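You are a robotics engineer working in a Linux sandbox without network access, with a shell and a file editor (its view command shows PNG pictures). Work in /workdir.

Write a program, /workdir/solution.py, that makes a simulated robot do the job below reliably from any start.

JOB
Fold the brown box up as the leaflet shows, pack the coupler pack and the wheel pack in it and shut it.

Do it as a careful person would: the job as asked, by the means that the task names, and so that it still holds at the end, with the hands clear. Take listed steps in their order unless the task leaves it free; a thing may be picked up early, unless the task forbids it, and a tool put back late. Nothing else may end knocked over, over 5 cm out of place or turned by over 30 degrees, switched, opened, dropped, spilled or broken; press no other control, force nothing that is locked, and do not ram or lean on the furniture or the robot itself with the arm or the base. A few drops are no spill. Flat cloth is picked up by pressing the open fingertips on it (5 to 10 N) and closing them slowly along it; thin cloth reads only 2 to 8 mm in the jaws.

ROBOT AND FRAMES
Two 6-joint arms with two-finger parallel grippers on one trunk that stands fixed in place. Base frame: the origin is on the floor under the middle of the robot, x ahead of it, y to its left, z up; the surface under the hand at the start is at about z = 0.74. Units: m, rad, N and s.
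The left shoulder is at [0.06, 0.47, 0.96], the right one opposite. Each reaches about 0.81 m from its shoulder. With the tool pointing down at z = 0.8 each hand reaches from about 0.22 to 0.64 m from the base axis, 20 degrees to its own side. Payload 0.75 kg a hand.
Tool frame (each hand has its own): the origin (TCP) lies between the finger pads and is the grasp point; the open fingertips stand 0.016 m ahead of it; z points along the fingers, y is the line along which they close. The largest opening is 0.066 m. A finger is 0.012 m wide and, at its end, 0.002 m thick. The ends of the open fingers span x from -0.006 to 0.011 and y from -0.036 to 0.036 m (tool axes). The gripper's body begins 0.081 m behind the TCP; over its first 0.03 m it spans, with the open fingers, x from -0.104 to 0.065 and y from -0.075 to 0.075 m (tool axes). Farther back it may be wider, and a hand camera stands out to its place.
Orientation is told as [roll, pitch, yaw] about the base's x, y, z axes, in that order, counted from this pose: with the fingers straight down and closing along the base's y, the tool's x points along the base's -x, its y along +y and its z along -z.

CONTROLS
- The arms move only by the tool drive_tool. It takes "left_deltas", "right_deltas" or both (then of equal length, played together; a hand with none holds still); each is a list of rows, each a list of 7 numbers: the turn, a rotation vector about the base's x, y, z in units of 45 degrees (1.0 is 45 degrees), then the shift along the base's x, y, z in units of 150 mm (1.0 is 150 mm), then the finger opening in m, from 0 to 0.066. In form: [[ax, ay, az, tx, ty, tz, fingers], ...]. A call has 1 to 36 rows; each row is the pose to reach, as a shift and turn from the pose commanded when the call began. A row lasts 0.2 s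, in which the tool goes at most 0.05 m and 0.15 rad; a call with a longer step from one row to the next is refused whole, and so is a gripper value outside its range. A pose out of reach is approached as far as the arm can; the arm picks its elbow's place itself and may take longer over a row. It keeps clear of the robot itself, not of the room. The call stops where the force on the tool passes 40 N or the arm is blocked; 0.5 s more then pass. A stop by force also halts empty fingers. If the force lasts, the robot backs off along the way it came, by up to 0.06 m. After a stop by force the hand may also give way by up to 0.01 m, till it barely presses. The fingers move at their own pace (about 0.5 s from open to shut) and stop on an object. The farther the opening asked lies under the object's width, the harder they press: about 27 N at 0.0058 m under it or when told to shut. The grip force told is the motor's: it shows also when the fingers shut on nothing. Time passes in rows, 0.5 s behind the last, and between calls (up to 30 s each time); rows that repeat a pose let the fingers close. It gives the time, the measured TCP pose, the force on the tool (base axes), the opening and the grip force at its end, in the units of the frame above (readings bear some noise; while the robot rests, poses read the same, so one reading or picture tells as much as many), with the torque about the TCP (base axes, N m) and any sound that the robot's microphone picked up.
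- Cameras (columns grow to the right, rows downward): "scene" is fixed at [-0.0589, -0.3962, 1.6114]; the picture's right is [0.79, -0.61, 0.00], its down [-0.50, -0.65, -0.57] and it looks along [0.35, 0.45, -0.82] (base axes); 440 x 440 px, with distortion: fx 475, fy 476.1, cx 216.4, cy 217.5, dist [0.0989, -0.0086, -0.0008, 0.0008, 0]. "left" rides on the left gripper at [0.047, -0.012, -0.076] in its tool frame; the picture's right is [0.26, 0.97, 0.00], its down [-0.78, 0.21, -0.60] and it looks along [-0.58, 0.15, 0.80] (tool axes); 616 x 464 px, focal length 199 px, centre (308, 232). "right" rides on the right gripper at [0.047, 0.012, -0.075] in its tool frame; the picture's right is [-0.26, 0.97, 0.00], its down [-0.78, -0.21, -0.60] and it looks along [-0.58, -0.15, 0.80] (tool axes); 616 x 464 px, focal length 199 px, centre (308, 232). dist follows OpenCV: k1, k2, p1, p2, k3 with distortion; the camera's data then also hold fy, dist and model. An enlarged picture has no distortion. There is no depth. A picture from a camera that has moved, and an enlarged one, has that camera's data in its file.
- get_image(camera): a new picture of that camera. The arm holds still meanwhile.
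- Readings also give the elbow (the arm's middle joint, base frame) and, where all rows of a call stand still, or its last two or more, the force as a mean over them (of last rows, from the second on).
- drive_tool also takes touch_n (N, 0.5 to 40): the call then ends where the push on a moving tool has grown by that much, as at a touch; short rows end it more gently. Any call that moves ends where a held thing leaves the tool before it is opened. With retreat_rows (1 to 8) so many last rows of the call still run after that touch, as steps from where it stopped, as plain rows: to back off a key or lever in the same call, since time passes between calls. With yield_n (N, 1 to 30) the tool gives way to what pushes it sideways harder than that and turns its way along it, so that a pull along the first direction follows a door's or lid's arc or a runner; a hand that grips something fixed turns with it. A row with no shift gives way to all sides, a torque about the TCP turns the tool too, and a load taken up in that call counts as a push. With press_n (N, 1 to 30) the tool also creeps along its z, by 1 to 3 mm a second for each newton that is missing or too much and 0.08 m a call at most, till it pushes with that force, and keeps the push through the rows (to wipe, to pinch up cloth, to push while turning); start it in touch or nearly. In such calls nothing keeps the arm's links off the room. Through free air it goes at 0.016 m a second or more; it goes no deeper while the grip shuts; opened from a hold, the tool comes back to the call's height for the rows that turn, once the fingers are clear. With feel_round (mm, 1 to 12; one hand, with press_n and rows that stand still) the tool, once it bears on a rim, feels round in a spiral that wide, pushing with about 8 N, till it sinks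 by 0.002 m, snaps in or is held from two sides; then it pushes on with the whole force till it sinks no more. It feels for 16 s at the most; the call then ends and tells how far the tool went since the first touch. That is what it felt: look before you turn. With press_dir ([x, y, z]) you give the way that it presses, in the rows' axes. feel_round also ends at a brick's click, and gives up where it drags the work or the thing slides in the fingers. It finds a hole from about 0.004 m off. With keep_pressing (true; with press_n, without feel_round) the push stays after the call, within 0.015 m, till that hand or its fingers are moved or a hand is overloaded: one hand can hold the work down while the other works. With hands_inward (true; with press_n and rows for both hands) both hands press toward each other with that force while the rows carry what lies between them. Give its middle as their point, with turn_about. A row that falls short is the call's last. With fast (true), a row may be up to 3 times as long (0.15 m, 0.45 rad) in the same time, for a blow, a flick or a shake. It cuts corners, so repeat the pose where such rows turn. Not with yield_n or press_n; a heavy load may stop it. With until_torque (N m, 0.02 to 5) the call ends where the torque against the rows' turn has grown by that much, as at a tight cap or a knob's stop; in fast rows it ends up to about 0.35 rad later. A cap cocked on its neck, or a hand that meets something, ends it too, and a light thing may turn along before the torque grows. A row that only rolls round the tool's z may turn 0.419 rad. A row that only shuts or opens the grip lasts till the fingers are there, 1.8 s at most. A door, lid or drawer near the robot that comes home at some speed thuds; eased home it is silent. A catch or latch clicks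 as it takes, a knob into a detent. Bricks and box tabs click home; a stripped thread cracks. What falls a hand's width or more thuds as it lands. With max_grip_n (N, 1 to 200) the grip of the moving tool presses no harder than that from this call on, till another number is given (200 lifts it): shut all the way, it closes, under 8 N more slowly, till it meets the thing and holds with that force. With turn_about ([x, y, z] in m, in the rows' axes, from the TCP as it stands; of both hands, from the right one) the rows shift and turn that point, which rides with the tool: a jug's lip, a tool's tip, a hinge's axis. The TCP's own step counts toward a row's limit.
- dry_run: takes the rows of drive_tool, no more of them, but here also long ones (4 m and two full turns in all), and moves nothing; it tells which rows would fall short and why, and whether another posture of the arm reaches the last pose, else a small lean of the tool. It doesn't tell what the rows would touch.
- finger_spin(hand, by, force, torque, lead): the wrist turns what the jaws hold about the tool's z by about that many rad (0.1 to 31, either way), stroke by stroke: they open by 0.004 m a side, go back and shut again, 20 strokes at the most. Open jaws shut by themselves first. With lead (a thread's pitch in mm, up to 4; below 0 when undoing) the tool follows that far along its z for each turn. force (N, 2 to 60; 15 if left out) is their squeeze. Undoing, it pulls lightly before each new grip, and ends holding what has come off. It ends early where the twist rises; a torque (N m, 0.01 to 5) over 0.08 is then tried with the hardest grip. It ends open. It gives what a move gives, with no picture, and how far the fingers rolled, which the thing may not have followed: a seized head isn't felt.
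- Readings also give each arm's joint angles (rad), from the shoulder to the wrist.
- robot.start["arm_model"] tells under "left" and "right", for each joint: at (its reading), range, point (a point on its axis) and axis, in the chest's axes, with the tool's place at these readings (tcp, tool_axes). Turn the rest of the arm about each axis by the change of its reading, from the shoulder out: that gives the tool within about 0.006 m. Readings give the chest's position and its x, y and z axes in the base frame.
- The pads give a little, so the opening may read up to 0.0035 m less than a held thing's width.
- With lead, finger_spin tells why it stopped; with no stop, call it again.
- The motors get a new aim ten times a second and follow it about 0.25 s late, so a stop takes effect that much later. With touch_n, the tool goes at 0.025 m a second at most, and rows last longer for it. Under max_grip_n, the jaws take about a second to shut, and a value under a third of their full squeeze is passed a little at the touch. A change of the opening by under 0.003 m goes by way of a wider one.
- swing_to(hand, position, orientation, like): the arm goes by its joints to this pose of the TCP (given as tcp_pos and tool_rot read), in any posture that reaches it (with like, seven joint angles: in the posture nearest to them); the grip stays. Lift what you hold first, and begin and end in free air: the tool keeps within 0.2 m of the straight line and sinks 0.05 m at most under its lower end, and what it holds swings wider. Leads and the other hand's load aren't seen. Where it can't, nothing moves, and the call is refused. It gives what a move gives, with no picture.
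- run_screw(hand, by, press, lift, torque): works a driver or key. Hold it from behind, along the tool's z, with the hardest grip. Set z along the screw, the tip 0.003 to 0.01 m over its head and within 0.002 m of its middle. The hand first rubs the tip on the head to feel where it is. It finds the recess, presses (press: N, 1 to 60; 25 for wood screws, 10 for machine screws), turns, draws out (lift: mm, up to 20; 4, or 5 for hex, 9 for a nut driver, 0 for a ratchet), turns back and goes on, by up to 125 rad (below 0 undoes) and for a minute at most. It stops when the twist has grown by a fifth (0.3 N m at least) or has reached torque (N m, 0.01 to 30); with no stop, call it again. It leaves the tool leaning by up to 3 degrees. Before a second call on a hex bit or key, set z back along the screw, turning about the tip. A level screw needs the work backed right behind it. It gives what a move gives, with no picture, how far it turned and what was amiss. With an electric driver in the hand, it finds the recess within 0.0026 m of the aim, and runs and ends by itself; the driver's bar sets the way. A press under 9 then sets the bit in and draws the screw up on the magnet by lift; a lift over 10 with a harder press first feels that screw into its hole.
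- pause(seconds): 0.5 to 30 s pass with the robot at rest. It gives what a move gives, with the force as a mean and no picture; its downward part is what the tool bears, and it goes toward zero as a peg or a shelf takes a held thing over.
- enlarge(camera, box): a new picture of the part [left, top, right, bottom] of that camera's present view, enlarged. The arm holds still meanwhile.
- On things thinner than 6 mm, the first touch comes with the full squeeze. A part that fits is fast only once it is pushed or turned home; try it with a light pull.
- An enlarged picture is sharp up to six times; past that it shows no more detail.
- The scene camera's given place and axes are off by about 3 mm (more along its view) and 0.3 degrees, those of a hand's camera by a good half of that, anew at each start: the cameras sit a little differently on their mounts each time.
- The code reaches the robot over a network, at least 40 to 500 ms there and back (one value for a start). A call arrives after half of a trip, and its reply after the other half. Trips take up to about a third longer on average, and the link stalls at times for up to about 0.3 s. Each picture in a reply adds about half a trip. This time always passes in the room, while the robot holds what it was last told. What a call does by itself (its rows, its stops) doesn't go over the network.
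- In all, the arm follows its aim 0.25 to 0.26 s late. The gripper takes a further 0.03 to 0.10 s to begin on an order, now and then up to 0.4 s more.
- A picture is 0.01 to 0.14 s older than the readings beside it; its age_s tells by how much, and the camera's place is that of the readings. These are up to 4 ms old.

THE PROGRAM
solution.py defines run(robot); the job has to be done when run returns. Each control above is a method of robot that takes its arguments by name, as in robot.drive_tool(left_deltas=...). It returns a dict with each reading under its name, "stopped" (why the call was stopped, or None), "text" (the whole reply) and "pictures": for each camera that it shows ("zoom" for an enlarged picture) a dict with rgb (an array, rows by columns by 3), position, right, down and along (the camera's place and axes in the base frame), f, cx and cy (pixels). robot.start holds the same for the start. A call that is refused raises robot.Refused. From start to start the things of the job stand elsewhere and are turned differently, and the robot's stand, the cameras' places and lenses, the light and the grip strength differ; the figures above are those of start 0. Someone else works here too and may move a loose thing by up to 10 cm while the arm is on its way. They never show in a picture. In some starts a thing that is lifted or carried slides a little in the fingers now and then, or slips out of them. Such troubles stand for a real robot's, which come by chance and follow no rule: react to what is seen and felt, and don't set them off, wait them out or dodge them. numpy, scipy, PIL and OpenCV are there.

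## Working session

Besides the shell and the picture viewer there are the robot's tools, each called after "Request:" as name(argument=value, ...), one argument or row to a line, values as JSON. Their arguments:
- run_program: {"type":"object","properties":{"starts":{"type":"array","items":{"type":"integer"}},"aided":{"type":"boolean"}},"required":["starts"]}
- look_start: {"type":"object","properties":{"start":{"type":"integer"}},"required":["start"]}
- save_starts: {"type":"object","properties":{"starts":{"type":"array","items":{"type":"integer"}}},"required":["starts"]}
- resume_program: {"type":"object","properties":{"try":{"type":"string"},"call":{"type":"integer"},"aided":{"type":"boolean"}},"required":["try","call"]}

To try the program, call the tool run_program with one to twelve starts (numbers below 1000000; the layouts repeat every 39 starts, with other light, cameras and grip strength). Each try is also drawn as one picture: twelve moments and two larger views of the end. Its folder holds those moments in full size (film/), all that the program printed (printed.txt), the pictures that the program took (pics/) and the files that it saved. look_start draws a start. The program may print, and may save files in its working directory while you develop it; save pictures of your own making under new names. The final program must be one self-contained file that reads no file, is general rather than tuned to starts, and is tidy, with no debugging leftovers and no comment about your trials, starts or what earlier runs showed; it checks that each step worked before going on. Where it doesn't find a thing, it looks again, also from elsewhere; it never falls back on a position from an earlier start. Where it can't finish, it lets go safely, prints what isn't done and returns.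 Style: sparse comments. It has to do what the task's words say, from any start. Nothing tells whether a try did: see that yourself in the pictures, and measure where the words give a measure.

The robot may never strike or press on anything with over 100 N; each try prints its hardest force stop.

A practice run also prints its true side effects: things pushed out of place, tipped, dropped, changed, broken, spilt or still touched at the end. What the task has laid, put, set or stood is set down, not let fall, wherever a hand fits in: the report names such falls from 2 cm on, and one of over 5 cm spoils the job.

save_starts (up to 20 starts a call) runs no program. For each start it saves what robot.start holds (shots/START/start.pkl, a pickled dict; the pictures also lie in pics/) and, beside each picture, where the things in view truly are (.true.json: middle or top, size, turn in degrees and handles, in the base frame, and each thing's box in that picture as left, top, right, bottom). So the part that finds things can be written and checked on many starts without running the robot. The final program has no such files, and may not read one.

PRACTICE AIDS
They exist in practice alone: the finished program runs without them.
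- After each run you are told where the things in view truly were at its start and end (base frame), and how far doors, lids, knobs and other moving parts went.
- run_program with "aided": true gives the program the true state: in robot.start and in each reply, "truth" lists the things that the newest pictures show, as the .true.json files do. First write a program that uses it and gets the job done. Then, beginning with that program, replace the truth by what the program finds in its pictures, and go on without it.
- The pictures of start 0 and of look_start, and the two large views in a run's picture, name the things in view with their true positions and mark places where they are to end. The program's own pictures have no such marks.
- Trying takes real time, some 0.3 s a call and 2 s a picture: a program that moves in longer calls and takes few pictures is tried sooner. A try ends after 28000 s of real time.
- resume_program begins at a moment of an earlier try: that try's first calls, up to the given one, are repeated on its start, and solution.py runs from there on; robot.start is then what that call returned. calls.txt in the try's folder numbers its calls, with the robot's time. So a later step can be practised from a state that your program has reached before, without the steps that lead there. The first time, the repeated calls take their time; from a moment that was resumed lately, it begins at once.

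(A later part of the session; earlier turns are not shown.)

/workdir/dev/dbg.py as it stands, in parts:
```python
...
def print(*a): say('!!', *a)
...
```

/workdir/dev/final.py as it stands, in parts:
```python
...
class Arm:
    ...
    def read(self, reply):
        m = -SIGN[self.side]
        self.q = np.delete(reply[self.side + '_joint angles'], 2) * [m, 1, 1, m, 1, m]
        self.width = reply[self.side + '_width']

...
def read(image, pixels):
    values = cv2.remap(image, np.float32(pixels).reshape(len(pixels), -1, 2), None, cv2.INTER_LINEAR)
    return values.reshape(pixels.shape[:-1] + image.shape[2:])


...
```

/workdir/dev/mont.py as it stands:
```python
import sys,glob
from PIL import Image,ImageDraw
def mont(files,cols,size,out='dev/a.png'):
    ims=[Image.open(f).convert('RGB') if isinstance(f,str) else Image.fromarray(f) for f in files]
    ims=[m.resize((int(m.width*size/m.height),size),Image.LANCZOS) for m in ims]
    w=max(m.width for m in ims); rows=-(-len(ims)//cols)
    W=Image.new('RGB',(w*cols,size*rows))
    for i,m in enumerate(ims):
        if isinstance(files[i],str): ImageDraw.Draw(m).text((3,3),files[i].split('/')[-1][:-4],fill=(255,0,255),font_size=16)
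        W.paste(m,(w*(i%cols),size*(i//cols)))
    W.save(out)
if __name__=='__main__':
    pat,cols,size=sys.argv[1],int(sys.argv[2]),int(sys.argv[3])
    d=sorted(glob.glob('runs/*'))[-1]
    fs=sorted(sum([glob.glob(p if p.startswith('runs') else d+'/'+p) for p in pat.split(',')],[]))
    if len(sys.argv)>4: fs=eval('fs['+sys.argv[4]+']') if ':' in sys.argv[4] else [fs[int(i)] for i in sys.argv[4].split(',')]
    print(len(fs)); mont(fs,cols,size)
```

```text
truly, at the start (base frame, m): brown box middle [0.342, -0.014, 0.741], turned -13.0 degrees; coupler pack middle [0.588, 0.349, 0.748], turned -150.0 degrees; brown box inside top [0.342, -0.012, 0.743], turned -13.0 degrees; wheel pack middle [0.475, -0.424, 0.748], turned -88.0 degrees; brown box back wall middle [0.363, 0.079, 0.741], turned to -0.0 degrees (shut 90.0, open 0.0); brown box lid middle [0.382, 0.166, 0.741], turned to -0.0 degrees (shut 90.0, open 0.0); brown box left back ear middle [0.244, 0.105, 0.741], turned to 0.0 degrees (shut 90.0, open 0.0); brown box left lid wing middle [0.275, 0.194, 0.741], turned to 0.0 degrees (shut 90.0, open 0.0); brown box left side middle [0.222, 0.014, 0.741], turned to 0.0 degrees (shut 90.0, open 0.0); brown box right back ear middle [0.481, 0.051, 0.741], turned to 0.0 degrees (shut 90.0, open 0.0); brown box right lid wing middle [0.491, 0.144, 0.741], turned to 0.0 degrees (shut 90.0, open 0.0); brown box inner wall middle [0.308, -0.162, 0.741], turned to -0.0 degrees (shut 90.0, open 0.0); brown box wall top middle [0.314, -0.134, 0.741], turned to -0.0 degrees (shut 90.0, open 0.0); brown box lid flap middle [0.401, 0.249, 0.741], turned to 0.0 degrees (shut 90.0, open 0.0); brown box front wall middle [0.32, -0.106, 0.741], turned to -0.0 degrees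 (shut 90.0, open 0.0); brown box right side middle [0.461, -0.041, 0.741], turned to 0.0 degrees (shut 90.0, open 0.0)
truly, at the end (base frame, m): brown box wall top middle [0.364, -0.079, 0.793], turned to 88.3 degrees (shut 90.0, open 0.0); brown box front wall middle [0.364, -0.082, 0.767], turned to 89.4 degrees (shut 90.0, open 0.0); brown box inner wall middle [0.364, -0.075, 0.768], turned to 90.9 degrees (shut 90.0, open 0.0); brown box lid flap middle [0.365, -0.071, 0.769], turned to 86.1 degrees (shut 90.0, open 0.0); brown box lid middle [0.367, -0.006, 0.791], turned to 93.7 degrees (shut 90.0, open 0.0); brown box left lid wing middle [0.275, -0.005, 0.772], turned to 90.8 degrees (shut 90.0, open 0.0); brown box left side middle [0.27, -0.01, 0.767], turned to 90.1 degrees (shut 90.0, open 0.0); brown box right side middle [0.463, -0.017, 0.767], turned to 90.1 degrees (shut 90.0, open 0.0); brown box back wall middle [0.369, 0.057, 0.767], turned to 87.6 degrees (shut 90.0, open 0.0); box leaflet middle [0.705, 0.01, 0.873], turned -80.0 degrees
truly, parts that move: brown box back wall turns from 90 (shut) to 0 (open) degrees: -0 at the start, -3.1 to 90.5 on the way, 87.6 at the end; brown box lid turns from 90 (shut) to 0 (open) degrees: -0 at the start, -2.3 to 93.7 on the way, 93.7 at the end; brown box left back ear turns from 90 (shut) to 0 (open) degrees: 0 at the start, -65.9 to 149.8 on the way, 90 at the end; brown box left lid wing turns from 90 (shut) to 0 (open) degrees: 0 at the start, 0 to 154.5 on the way, 90.8 at the end; brown box left side turns from 90 (shut) to 0 (open) degrees: 0 at the start, 0 to 157 on the way, 90.1 at the end; brown box right back ear turns from 90 (shut) to 0 (open) degrees: 0 at the start, -73.1 to 146.6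 on the way, 90 at the end; brown box right lid wing turns from 90 (shut) to 0 (open) degrees: 0 at the start, 0 to 154.1 on the way, 90.5 at the end; brown box inner wall turns from 90 (shut) to 0 (open) degrees: -0 at the start, -0 to 109.7 on the way, 90.9 at the end
While trying to pack the coupler pack: the coupler pack has moved.
The box is folded, packed and shut.

start 1081: the program ran to its end; ended at 725 s after 253 calls; force stops 0; side effects: none; picture: runs/096_start1081/film.png
truly, at the start (base frame, m): brown box middle [0.363, -0.066, 0.741], turned -36.0 degrees; coupler pack middle [0.566, 0.314, 0.748], turned -140.0 degrees; brown box inside top [0.364, -0.065, 0.743], turned -36.0 degrees; wheel pack middle [0.304, -0.354, 0.748], turned 49.0 degrees; brown box left back ear middle [0.32, 0.082, 0.741], turned to 0.0 degrees (shut 90.0, open 0.0); brown box left lid wing middle [0.383, 0.151, 0.741], turned to 0.0 degrees (shut 90.0, open 0.0); brown box back wall middle [0.419, 0.011, 0.741], turned to -0.0 degrees (shut 90.0, open 0.0); brown box left side middle [0.264, 0.006, 0.741], turned to 0.0 degrees (shut 90.0, open 0.0); brown box lid middle [0.471, 0.083, 0.741], turned to -0.0 degrees (shut 90.0, open 0.0); brown box front wall middle [0.308, -0.143, 0.741], turned to -0.0 degrees (shut 90.0, open 0.0); brown box wall top middle [0.291, -0.166, 0.741], turned to -0.0 degrees (shut 90.0, open 0.0); brown box inner wall middle [0.274, -0.189, 0.741], turned to -0.0 degrees (shut 90.0, open 0.0); brown box left front ear middle [0.209, -0.071, 0.741], turned to -0.0 degrees (shut 90.0, open 0.0); brown box lid flap middle [0.521, 0.152, 0.741], turned to 0.0 degrees (shut 90.0, open 0.0); brown box right front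 ear middle [0.407, -0.215, 0.741], turned to -0.0 degrees (shut 90.0, open 0.0); brown box right back ear middle [0.518, -0.061, 0.741], turned to 0.0 degrees (shut 90.0, open 0.0)
truly, at the end (base frame, m): brown box wall top middle [0.364, -0.087, 0.793], turned to 89.1 degrees (shut 90.0, open 0.0); brown box lid flap middle [0.363, -0.079, 0.771], turned to 86.9 degrees (shut 90.0, open 0.0); brown box front wall middle [0.364, -0.09, 0.767], turned to 89.4 degrees (shut 90.0, open 0.0); brown box inner wall middle [0.364, -0.083, 0.768], turned to 90.1 degrees (shut 90.0, open 0.0); brown box lid middle [0.362, -0.014, 0.792], turned to 92.8 degrees (shut 90.0, open 0.0); brown box left lid wing middle [0.27, -0.019, 0.773], turned to 89.8 degrees (shut 90.0, open 0.0); brown box left side middle [0.266, -0.023, 0.767], turned to 89.9 degrees (shut 90.0, open 0.0); brown box back wall middle [0.361, 0.049, 0.767], turned to 87.5 degrees (shut 90.0, open 0.0); brown box right side middle [0.459, -0.019, 0.767], turned to 90.0 degrees (shut 90.0, open 0.0); box leaflet middle [0.714, 0.01, 0.873], turned -82.0 degrees
truly, parts that move: brown box left back ear turns from 90 (shut) to 0 (open) degrees: 0 at the start, -51.9 to 150.2 on the way, 89.9 at the end; brown box left lid wing turns from 90 (shut) to 0 (open) degrees: 0 at the start, 0 to 152.9 on the way, 89.8 at the end; brown box back wall turns from 90 (shut) to 0 (open) degrees: -0 at the start, -4.6 to 90.5 on the way, 87.5 at the end; brown box left side turns from 90 (shut) to 0 (open) degrees: 0 at the start, 0 to 152.8 on the way, 89.9 at the end; brown box lid turns from 90 (shut) to 0 (open) degrees: -0 at the start, -3.4 to 94 on the way, 92.8 at the end; brown box front wall turns from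 90 (shut) to 0 (open) degrees: -0 at the start, -5.4 to 90.6 on the way, 89.4 at the end; brown box wall top turns from 90 (shut) to 0 (open) degrees: -0 at the start, -0.1 to 97.3 on the way, 89.1 at the end; brown box inner wall turns from 90 (shut) to 0 (open) degrees: -0 at the start, -0 to 109.5 on the way, 90.1 at the end
The box is folded, packed and shut.

start 1082: the program ran to its end; ended at 670 s after 241 calls; force stops 0; side effects: none; picture: runs/096_start1082/film.png
truly, at the start (base frame, m): brown box middle [0.436, -0.115, 0.741], turned 27.0 degrees; coupler pack middle [0.506, 0.355, 0.748], turned 27.0 degrees; brown box inside top [0.435, -0.113, 0.743], turned 27.0 degrees; wheel pack middle [0.392, -0.397, 0.748], turned 155.0 degrees; brown box inner wall middle [0.504, -0.251, 0.741], turned to -0.0 degrees (shut 90.0, open 0.0); brown box wall top middle [0.491, -0.225, 0.741], turned to -0.0 degrees (shut 90.0, open 0.0); brown box front wall middle [0.478, -0.199, 0.741], turned to -0.0 degrees (shut 90.0, open 0.0); brown box left front ear middle [0.369, -0.254, 0.741], turned to -0.0 degrees (shut 90.0, open 0.0); brown box left side middle [0.326, -0.169, 0.741], turned to 0.0 degrees (shut 90.0, open 0.0); brown box right front ear middle [0.587, -0.145, 0.741], turned to -0.0 degrees (shut 90.0, open 0.0); brown box lid middle [0.353, 0.05, 0.741], turned to -0.0 degrees (shut 90.0, open 0.0); brown box lid flap middle [0.315, 0.126, 0.741], turned to -0.0 degrees (shut 90.0, open 0.0); brown box right lid wing middle [0.451, 0.103, 0.741], turned to 0.0 degrees (shut 90.0, open 0.0); brown box back wall middle [0.393, -0.03, 0.741], turned to -0.0 degrees (shut 90.0, open 0.0); brown box left lid wing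 middle [0.253, 0.003, 0.741], turned to 0.0 degrees (shut 90.0, open 0.0); brown box right side middle [0.545, -0.06, 0.741], turned to 0.0 degrees (shut 90.0, open 0.0)
truly, at the end (base frame, m): brown box wall top middle [0.363, -0.089, 0.793], turned to 89.2 degrees (shut 90.0, open 0.0); brown box lid flap middle [0.363, -0.08, 0.771], turned to 86.9 degrees (shut 90.0, open 0.0); brown box front wall middle [0.363, -0.092, 0.767], turned to 89.4 degrees (shut 90.0, open 0.0); brown box inner wall middle [0.363, -0.085, 0.768], turned to 90.0 degrees (shut 90.0, open 0.0); brown box lid middle [0.363, -0.015, 0.792], turned to 92.8 degrees (shut 90.0, open 0.0); brown box left lid wing middle [0.271, -0.018, 0.773], turned to 89.7 degrees (shut 90.0, open 0.0); brown box left side middle [0.266, -0.022, 0.767], turned to 89.9 degrees (shut 90.0, open 0.0); brown box right side middle [0.459, -0.023, 0.767], turned to 89.9 degrees (shut 90.0, open 0.0); brown box back wall middle [0.363, 0.048, 0.767], turned to 87.5 degrees (shut 90.0, open 0.0); box leaflet middle [0.747, -0.012, 0.873], turned -85.0 degrees
truly, parts that move: brown box inner wall turns from 90 (shut) to 0 (open) degrees: -0 at the start, -0 to 109.3 on the way, 90 at the end; brown box wall top turns from 90 (shut) to 0 (open) degrees: -0 at the start, -0.3 to 97.7 on the way, 89.2 at the end; brown box front wall turns from 90 (shut) to 0 (open) degrees: -0 at the start, -1.3 to 90.5 on the way, 89.4 at the end; brown box left front ear turns from 90 (shut) to 0 (open) degrees: -0 at the start, -62.7 to 143.3 on the way, 89.6 at the end; brown box left side turns from 90 (shut) to 0 (open) degrees: 0 at the start, 0 to 156 on the way, 89.9 at the end; brown box right front ear turns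 from 90 (shut) to 0 (open) degrees: -0 at the start, -66.1 to 142.9 on the way, 89.6 at the end; brown box lid turns from 90 (shut) to 0 (open) degrees: -0 at the start, -2.8 to 92.8 on the way, 92.8 at the end; brown box lid flap turns from 90 (shut) to 0 (open) degrees: -0 at the start, -33.4 to 125.1 on the way, 86.9 at the end
The box is folded, packed and shut.

start 1083: the program ran to its end; ended at 721 s after 254 calls; force stops 0; side effects: none; picture: runs/096_start1083/film.png
truly, at the start (base frame, m): brown box middle [0.43, -0.125, 0.741], turned 27.0 degrees; coupler pack middle [0.485, 0.33, 0.748], turned 110.0 degrees; brown box inside top [0.43, -0.123, 0.743], turned 27.0 degrees; wheel pack middle [0.436, -0.415, 0.748], turned -152.0 degrees; brown box left front ear middle [0.364, -0.264, 0.741], turned to -0.0 degrees (shut 90.0, open 0.0); brown box left side middle [0.321, -0.179, 0.741], turned to 0.0 degrees (shut 90.0, open 0.0); brown box front wall middle [0.473, -0.21, 0.741], turned to -0.0 degrees (shut 90.0, open 0.0); brown box wall top middle [0.486, -0.235, 0.741], turned to -0.0 degrees (shut 90.0, open 0.0); brown box inner wall middle [0.498, -0.261, 0.741], turned to -0.0 degrees (shut 90.0, open 0.0); brown box left lid wing middle [0.247, -0.007, 0.741], turned to 0.0 degrees (shut 90.0, open 0.0); brown box lid middle [0.348, 0.04, 0.741], turned to -0.0 degrees (shut 90.0, open 0.0); brown box lid flap middle [0.31, 0.116, 0.741], turned to 0.0 degrees (shut 90.0, open 0.0); brown box back wall middle [0.388, -0.04, 0.741], turned to -0.0 degrees (shut 90.0, open 0.0); brown box left back ear middle [0.279, -0.095, 0.741], turned to 0.0 degrees (shut 90.0, open 0.0); brown box right lid wing middle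 [0.446, 0.092, 0.741], turned to 0.0 degrees (shut 90.0, open 0.0); brown box right back ear middle [0.498, 0.014, 0.741], turned to 0.0 degrees (shut 90.0, open 0.0)
truly, at the end (base frame, m): brown box wall top middle [0.362, -0.085, 0.792], turned to 91.3 degrees (shut 90.0, open 0.0); brown box lid flap middle [0.362, -0.077, 0.771], turned to 86.9 degrees (shut 90.0, open 0.0); brown box front wall middle [0.362, -0.088, 0.767], turned to 89.4 degrees (shut 90.0, open 0.0); brown box inner wall middle [0.362, -0.081, 0.767], turned to 87.9 degrees (shut 90.0, open 0.0); brown box lid middle [0.365, -0.012, 0.792], turned to 92.7 degrees (shut 90.0, open 0.0); brown box left side middle [0.268, -0.015, 0.767], turned to 89.8 degrees (shut 90.0, open 0.0); brown box right side middle [0.461, -0.023, 0.767], turned to 89.9 degrees (shut 90.0, open 0.0); brown box back wall middle [0.368, 0.051, 0.767], turned to 87.5 degrees (shut 90.0, open 0.0)
truly, parts that move: brown box left front ear turns from 90 (shut) to 0 (open) degrees: -0 at the start, -50.5 to 142.9 on the way, 89.6 at the end; brown box left side turns from 90 (shut) to 0 (open) degrees: 0 at the start, 0 to 152.4 on the way, 89.8 at the end; brown box front wall turns from 90 (shut) to 0 (open) degrees: -0 at the start, -5 to 90.5 on the way, 89.4 at the end; brown box wall top turns from 90 (shut) to 0 (open) degrees: -0 at the start, -0.1 to 97.2 on the way, 91.3 at the end; brown box inner wall turns from 90 (shut) to 0 (open) degrees: -0 at the start, -0 to 109.2 on the way, 87.9 at the end; brown box left lid wing turns from 90 (shut) to 0 (open) degrees: 0 at the start, 0 to 152.6 on the way, 89.7 at the end; brown box lid turns from 90 (shut) to 0 (open) degrees: -0 at the start, -2.6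 to 93.7 on the way, 92.7 at the end; brown box lid flap turns from 90 (shut) to 0 (open) degrees: 0 at the start, -31.1 to 130.8 on the way, 86.9 at the end
The box is folded, packed and shut.

start 1084: the program ran to its end; ended at 798 s after 257 calls; force stops 0; side effects: none; picture: runs/096_start1084/film.png
truly, at the start (base frame, m): brown box middle [0.416, -0.182, 0.741], turned -15.0 degrees; coupler pack middle [0.339, 0.307, 0.748], turned -158.0 degrees; brown box inside top [0.416, -0.18, 0.743], turned -15.0 degrees; wheel pack middle [0.291, -0.415, 0.748], turned 173.0 degrees; brown box left lid wing middle [0.356, 0.028, 0.741], turned to 0.0 degrees (shut 90.0, open 0.0); brown box left back ear middle [0.322, -0.06, 0.741], turned to 0.0 degrees (shut 90.0, open 0.0); brown box lid middle [0.462, -0.004, 0.741], turned to -0.0 degrees (shut 90.0, open 0.0); brown box back wall middle [0.44, -0.09, 0.741], turned to -0.0 degrees (shut 90.0, open 0.0); brown box lid flap middle [0.484, 0.079, 0.741], turned to 0.0 degrees (shut 90.0, open 0.0); brown box left side middle [0.297, -0.151, 0.741], turned to 0.0 degrees (shut 90.0, open 0.0); brown box inner wall middle [0.377, -0.329, 0.741], turned to -0.0 degrees (shut 90.0, open 0.0); brown box wall top middle [0.384, -0.301, 0.741], turned to -0.0 degrees (shut 90.0, open 0.0); brown box right lid wing middle [0.571, -0.029, 0.741], turned to 0.0 degrees (shut 90.0, open 0.0); brown box front wall middle [0.391, -0.273, 0.741], turned to -0.0 degrees (shut 90.0, open 0.0); brown box right back ear middle [0.557, -0.122, 0.741], turned to 0.0 degrees (shut 90.0, open 0.0); brown box left front ear middle [0.273, -0.243, 0.741], turned to -0.0 degrees (shut 90.0, open 0.0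)
truly, at the end (base frame, m): brown box wall top middle [0.362, -0.073, 0.793], turned to 89.1 degrees (shut 90.0, open 0.0); brown box front wall middle [0.362, -0.077, 0.767], turned to 89.4 degrees (shut 90.0, open 0.0); brown box inner wall middle [0.362, -0.07, 0.768], turned to 90.1 degrees (shut 90.0, open 0.0); brown box lid flap middle [0.363, -0.065, 0.768], turned to 86.0 degrees (shut 90.0, open 0.0); brown box lid middle [0.365, 0.0, 0.791], turned to 93.7 degrees (shut 90.0, open 0.0); brown box left lid wing middle [0.273, 0.0, 0.772], turned to 90.4 degrees (shut 90.0, open 0.0); brown box left side middle [0.268, -0.004, 0.767], turned to 89.9 degrees (shut 90.0, open 0.0); brown box right side middle [0.461, -0.011, 0.767], turned to 89.9 degrees (shut 90.0, open 0.0); brown box back wall middle [0.367, 0.063, 0.767], turned to 87.6 degrees (shut 90.0, open 0.0); box leaflet middle [0.7, 0.008, 0.873], turned -98.0 degrees
truly, parts that move: brown box left lid wing turns from 90 (shut) to 0 (open) degrees: 0 at the start, 0 to 153.6 on the way, 90.4 at the end; brown box left back ear turns from 90 (shut) to 0 (open) degrees: 0 at the start, -62.2 to 148.7 on the way, 90 at the end; brown box lid turns from 90 (shut) to 0 (open) degrees: -0 at the start, -6 to 93.7 on the way, 93.7 at the end; brown box back wall turns from 90 (shut) to 0 (open) degrees: -0 at the start, -3.6 to 90.5 on the way, 87.6 at the end; brown box lid flap turns from 90 (shut) to 0 (open) degrees: 0 at the start, -33.2 to 118.1 on the way, 86 at the end; brown box left side turns from 90 (shut) to 0 (open) degrees: 0 at the start, 0 to 155.8 on the way, 89.9 at the end; brown box inner wall turns from 90 (shut) to 0 (open) degrees: -0 at the start, -0.1 to 109.5 on the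 way, 90.1 at the end; brown box wall top turns from 90 (shut) to 0 (open) degrees: -0 at the start, -0.1 to 97.2 on the way, 89.1 at the end
The box is folded, packed and shut.

start 1085: the program ran to its end; ended at 739 s after 271 calls; force stops 0; side effects: none; picture: runs/096_start1085/film.png
truly, at the start (base frame, m): brown box middle [0.384, -0.003, 0.741], turned -8.0 degrees; coupler pack middle [0.401, 0.362, 0.748], turned -105.0 degrees; brown box inside top [0.385, -0.001, 0.743], turned -8.0 degrees; wheel pack middle [0.274, -0.239, 0.748], turned -89.0 degrees; brown box inner wall middle [0.363, -0.154, 0.741], turned to -0.0 degrees (shut 90.0, open 0.0); brown box wall top middle [0.367, -0.125, 0.741], turned to -0.0 degrees (shut 90.0, open 0.0); brown box front wall middle [0.371, -0.097, 0.741], turned to -0.0 degrees (shut 90.0, open 0.0); brown box left back ear middle [0.276, 0.107, 0.741], turned to 0.0 degrees (shut 90.0, open 0.0); brown box right front ear middle [0.492, -0.114, 0.741], turned to -0.0 degrees (shut 90.0, open 0.0); brown box back wall middle [0.397, 0.091, 0.741], turned to -0.0 degrees (shut 90.0, open 0.0); brown box left lid wing middle [0.3, 0.198, 0.741], turned to 0.0 degrees (shut 90.0, open 0.0); brown box lid middle [0.41, 0.18, 0.741], turned to -0.0 degrees (shut 90.0, open 0.0); brown box left front ear middle [0.25, -0.08, 0.741], turned to -0.0 degrees (shut 90.0, open 0.0); brown box left side middle [0.263, 0.014, 0.741], turned to 0.0 degrees (shut 90.0, open 0.0); brown box right side middle [0.505, -0.02, 0.741], turned to 0.0 degrees (shut 90.0, open 0.0); brown box lid flap middle [0.422, 0.264, 0.741], turned to 0.0 degrees (shut 90.0, open 0.0)
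truly, at the end (base frame, m): brown box wall top middle [0.353, -0.087, 0.793], turned to 89.5 degrees (shut 90.0, open 0.0); brown box lid flap middle [0.352, -0.079, 0.771], turned to 86.9 degrees (shut 90.0, open 0.0); brown box front wall middle [0.353, -0.09, 0.767], turned to 89.4 degrees (shut 90.0, open 0.0); brown box inner wall middle [0.353, -0.083, 0.767], turned to 89.7 degrees (shut 90.0, open 0.0); brown box lid middle [0.352, -0.014, 0.792], turned to 92.8 degrees (shut 90.0, open 0.0); brown box left lid wing middle [0.26, -0.017, 0.773], turned to 89.1 degrees (shut 90.0, open 0.0); brown box left side middle [0.256, -0.021, 0.767], turned to 89.9 degrees (shut 90.0, open 0.0); brown box right side middle [0.449, -0.021, 0.767], turned to 89.9 degrees (shut 90.0, open 0.0); brown box back wall middle [0.352, 0.049, 0.767], turned to 87.5 degrees (shut 90.0, open 0.0)
truly, parts that move: brown box inner wall turns from 90 (shut) to 0 (open) degrees: -0 at the start, -0 to 109.2 on the way, 89.7 at the end; brown box wall top turns from 90 (shut) to 0 (open) degrees: -0 at the start, -0.3 to 97.3 on the way, 89.5 at the end; brown box front wall turns from 90 (shut) to 0 (open) degrees: -0 at the start, -1.2 to 90.5 on the way, 89.4 at the end; brown box left back ear turns from 90 (shut) to 0 (open) degrees: 0 at the start, -68.5 to 147 on the way, 90.1 at the end; brown box right front ear turns from 90 (shut) to 0 (open) degrees: -0 at the start, -61.5 to 142.4 on the way, 89.6 at the end; brown box back wall turns from 90 (shut) to 0 (open) degrees: -0 at the start, -2.8 to 90.5 on the way, 87.5 at the end; brown box left lid wing turns from 90 (shut) to 0 (open) degrees: 0 at the start, 0 to 151.8 on the way, 89.1 at the end; brown box lid turns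 from 90 (shut) to 0 (open) degrees: -0 at the start, -6 to 92.8 on the way, 92.8 at the end
The box is folded, packed and shut.
```

```bash
cd /workdir; python3 dev/chk.py 96; for d in runs/096_*; do echo -n "${d##*start}: "; grep pause $d/calls.txt | head -2 | awk '{printf "%s ", $1}'; echo -n '| '; done; cmp solution.py dev/final.py && echo same
```

```text
1074: 56 82 | 1075: 38 62 | 1076: 43 68 | 1077: 68 92 | 1078: 39 64 | 1079: 56 80 | 1080: 56 81 | 1081: 66 90 | 1082: 43 69 | 1083: 43 70 | 1084: 60 86 | 1085: 73 101 | same
```

View /workdir/dev/a.png

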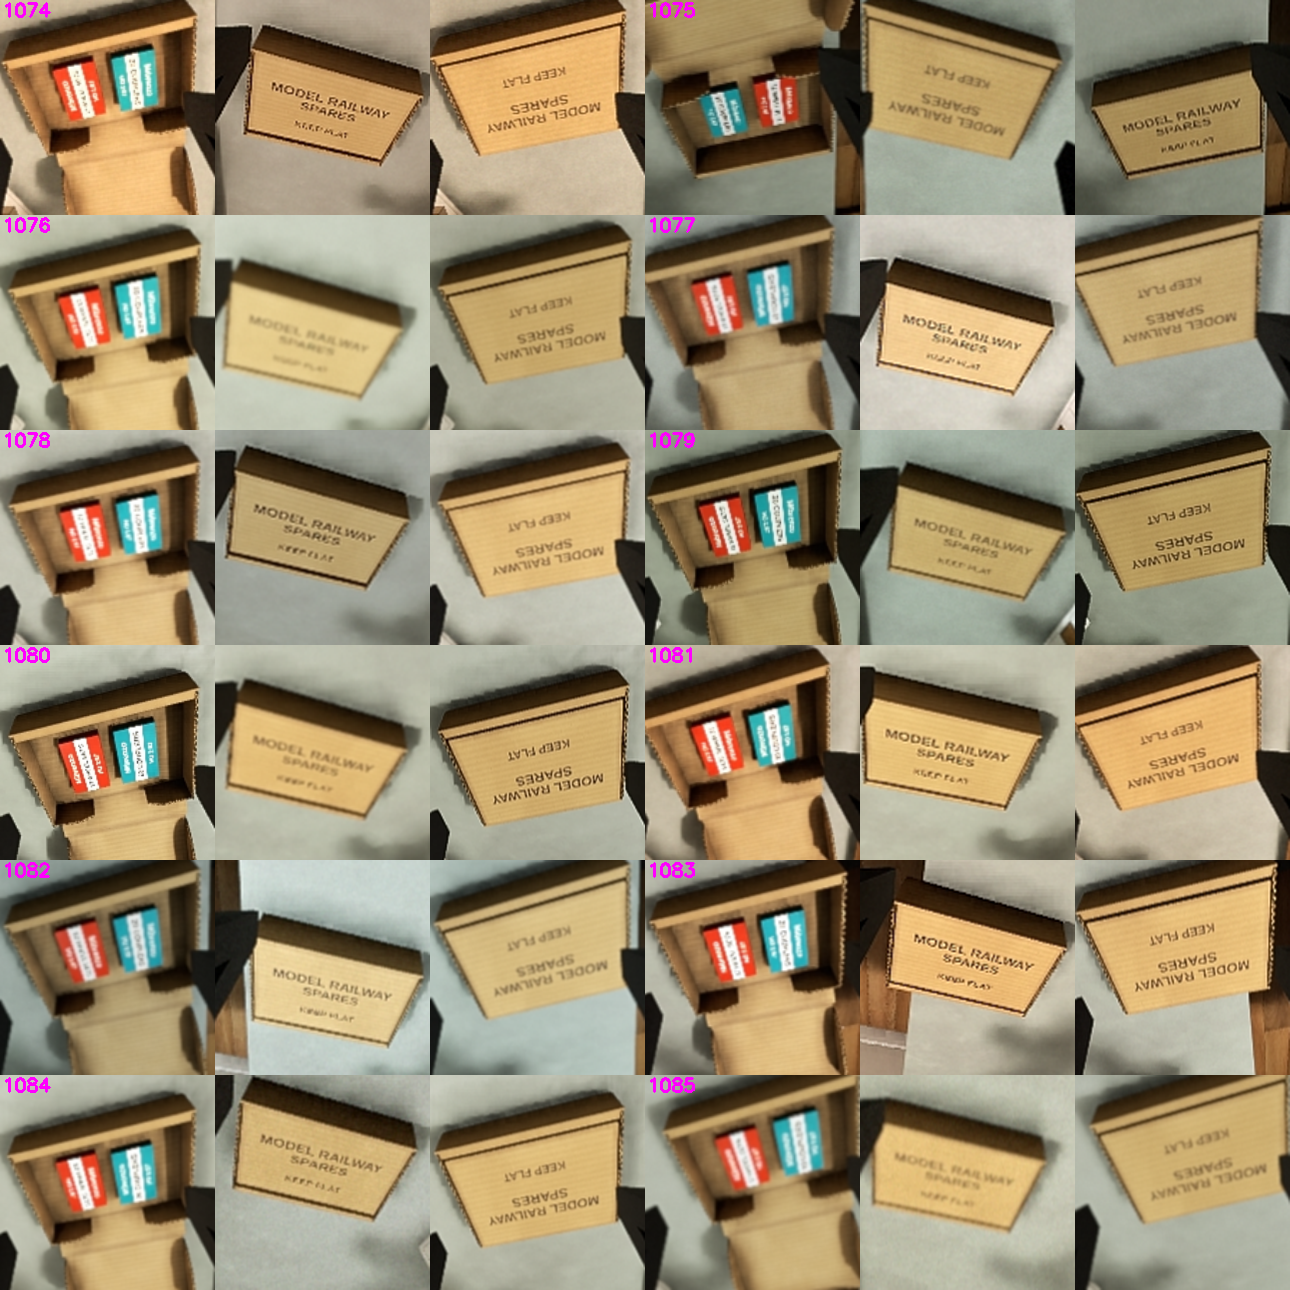

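```bash
cd /workdir && cmp solution.py dev/final.py && cmp solution.py dev/bak1/final_095.py && echo same && python3 -c "import ast;ast.parse(open('solution.py').read());print('parses')" && wc -l solution.py && grep -nE "open\(|truth|imwrite|pickle|np\.load" solution.py | head
```

```text
same
parses
1426 solution.py
```

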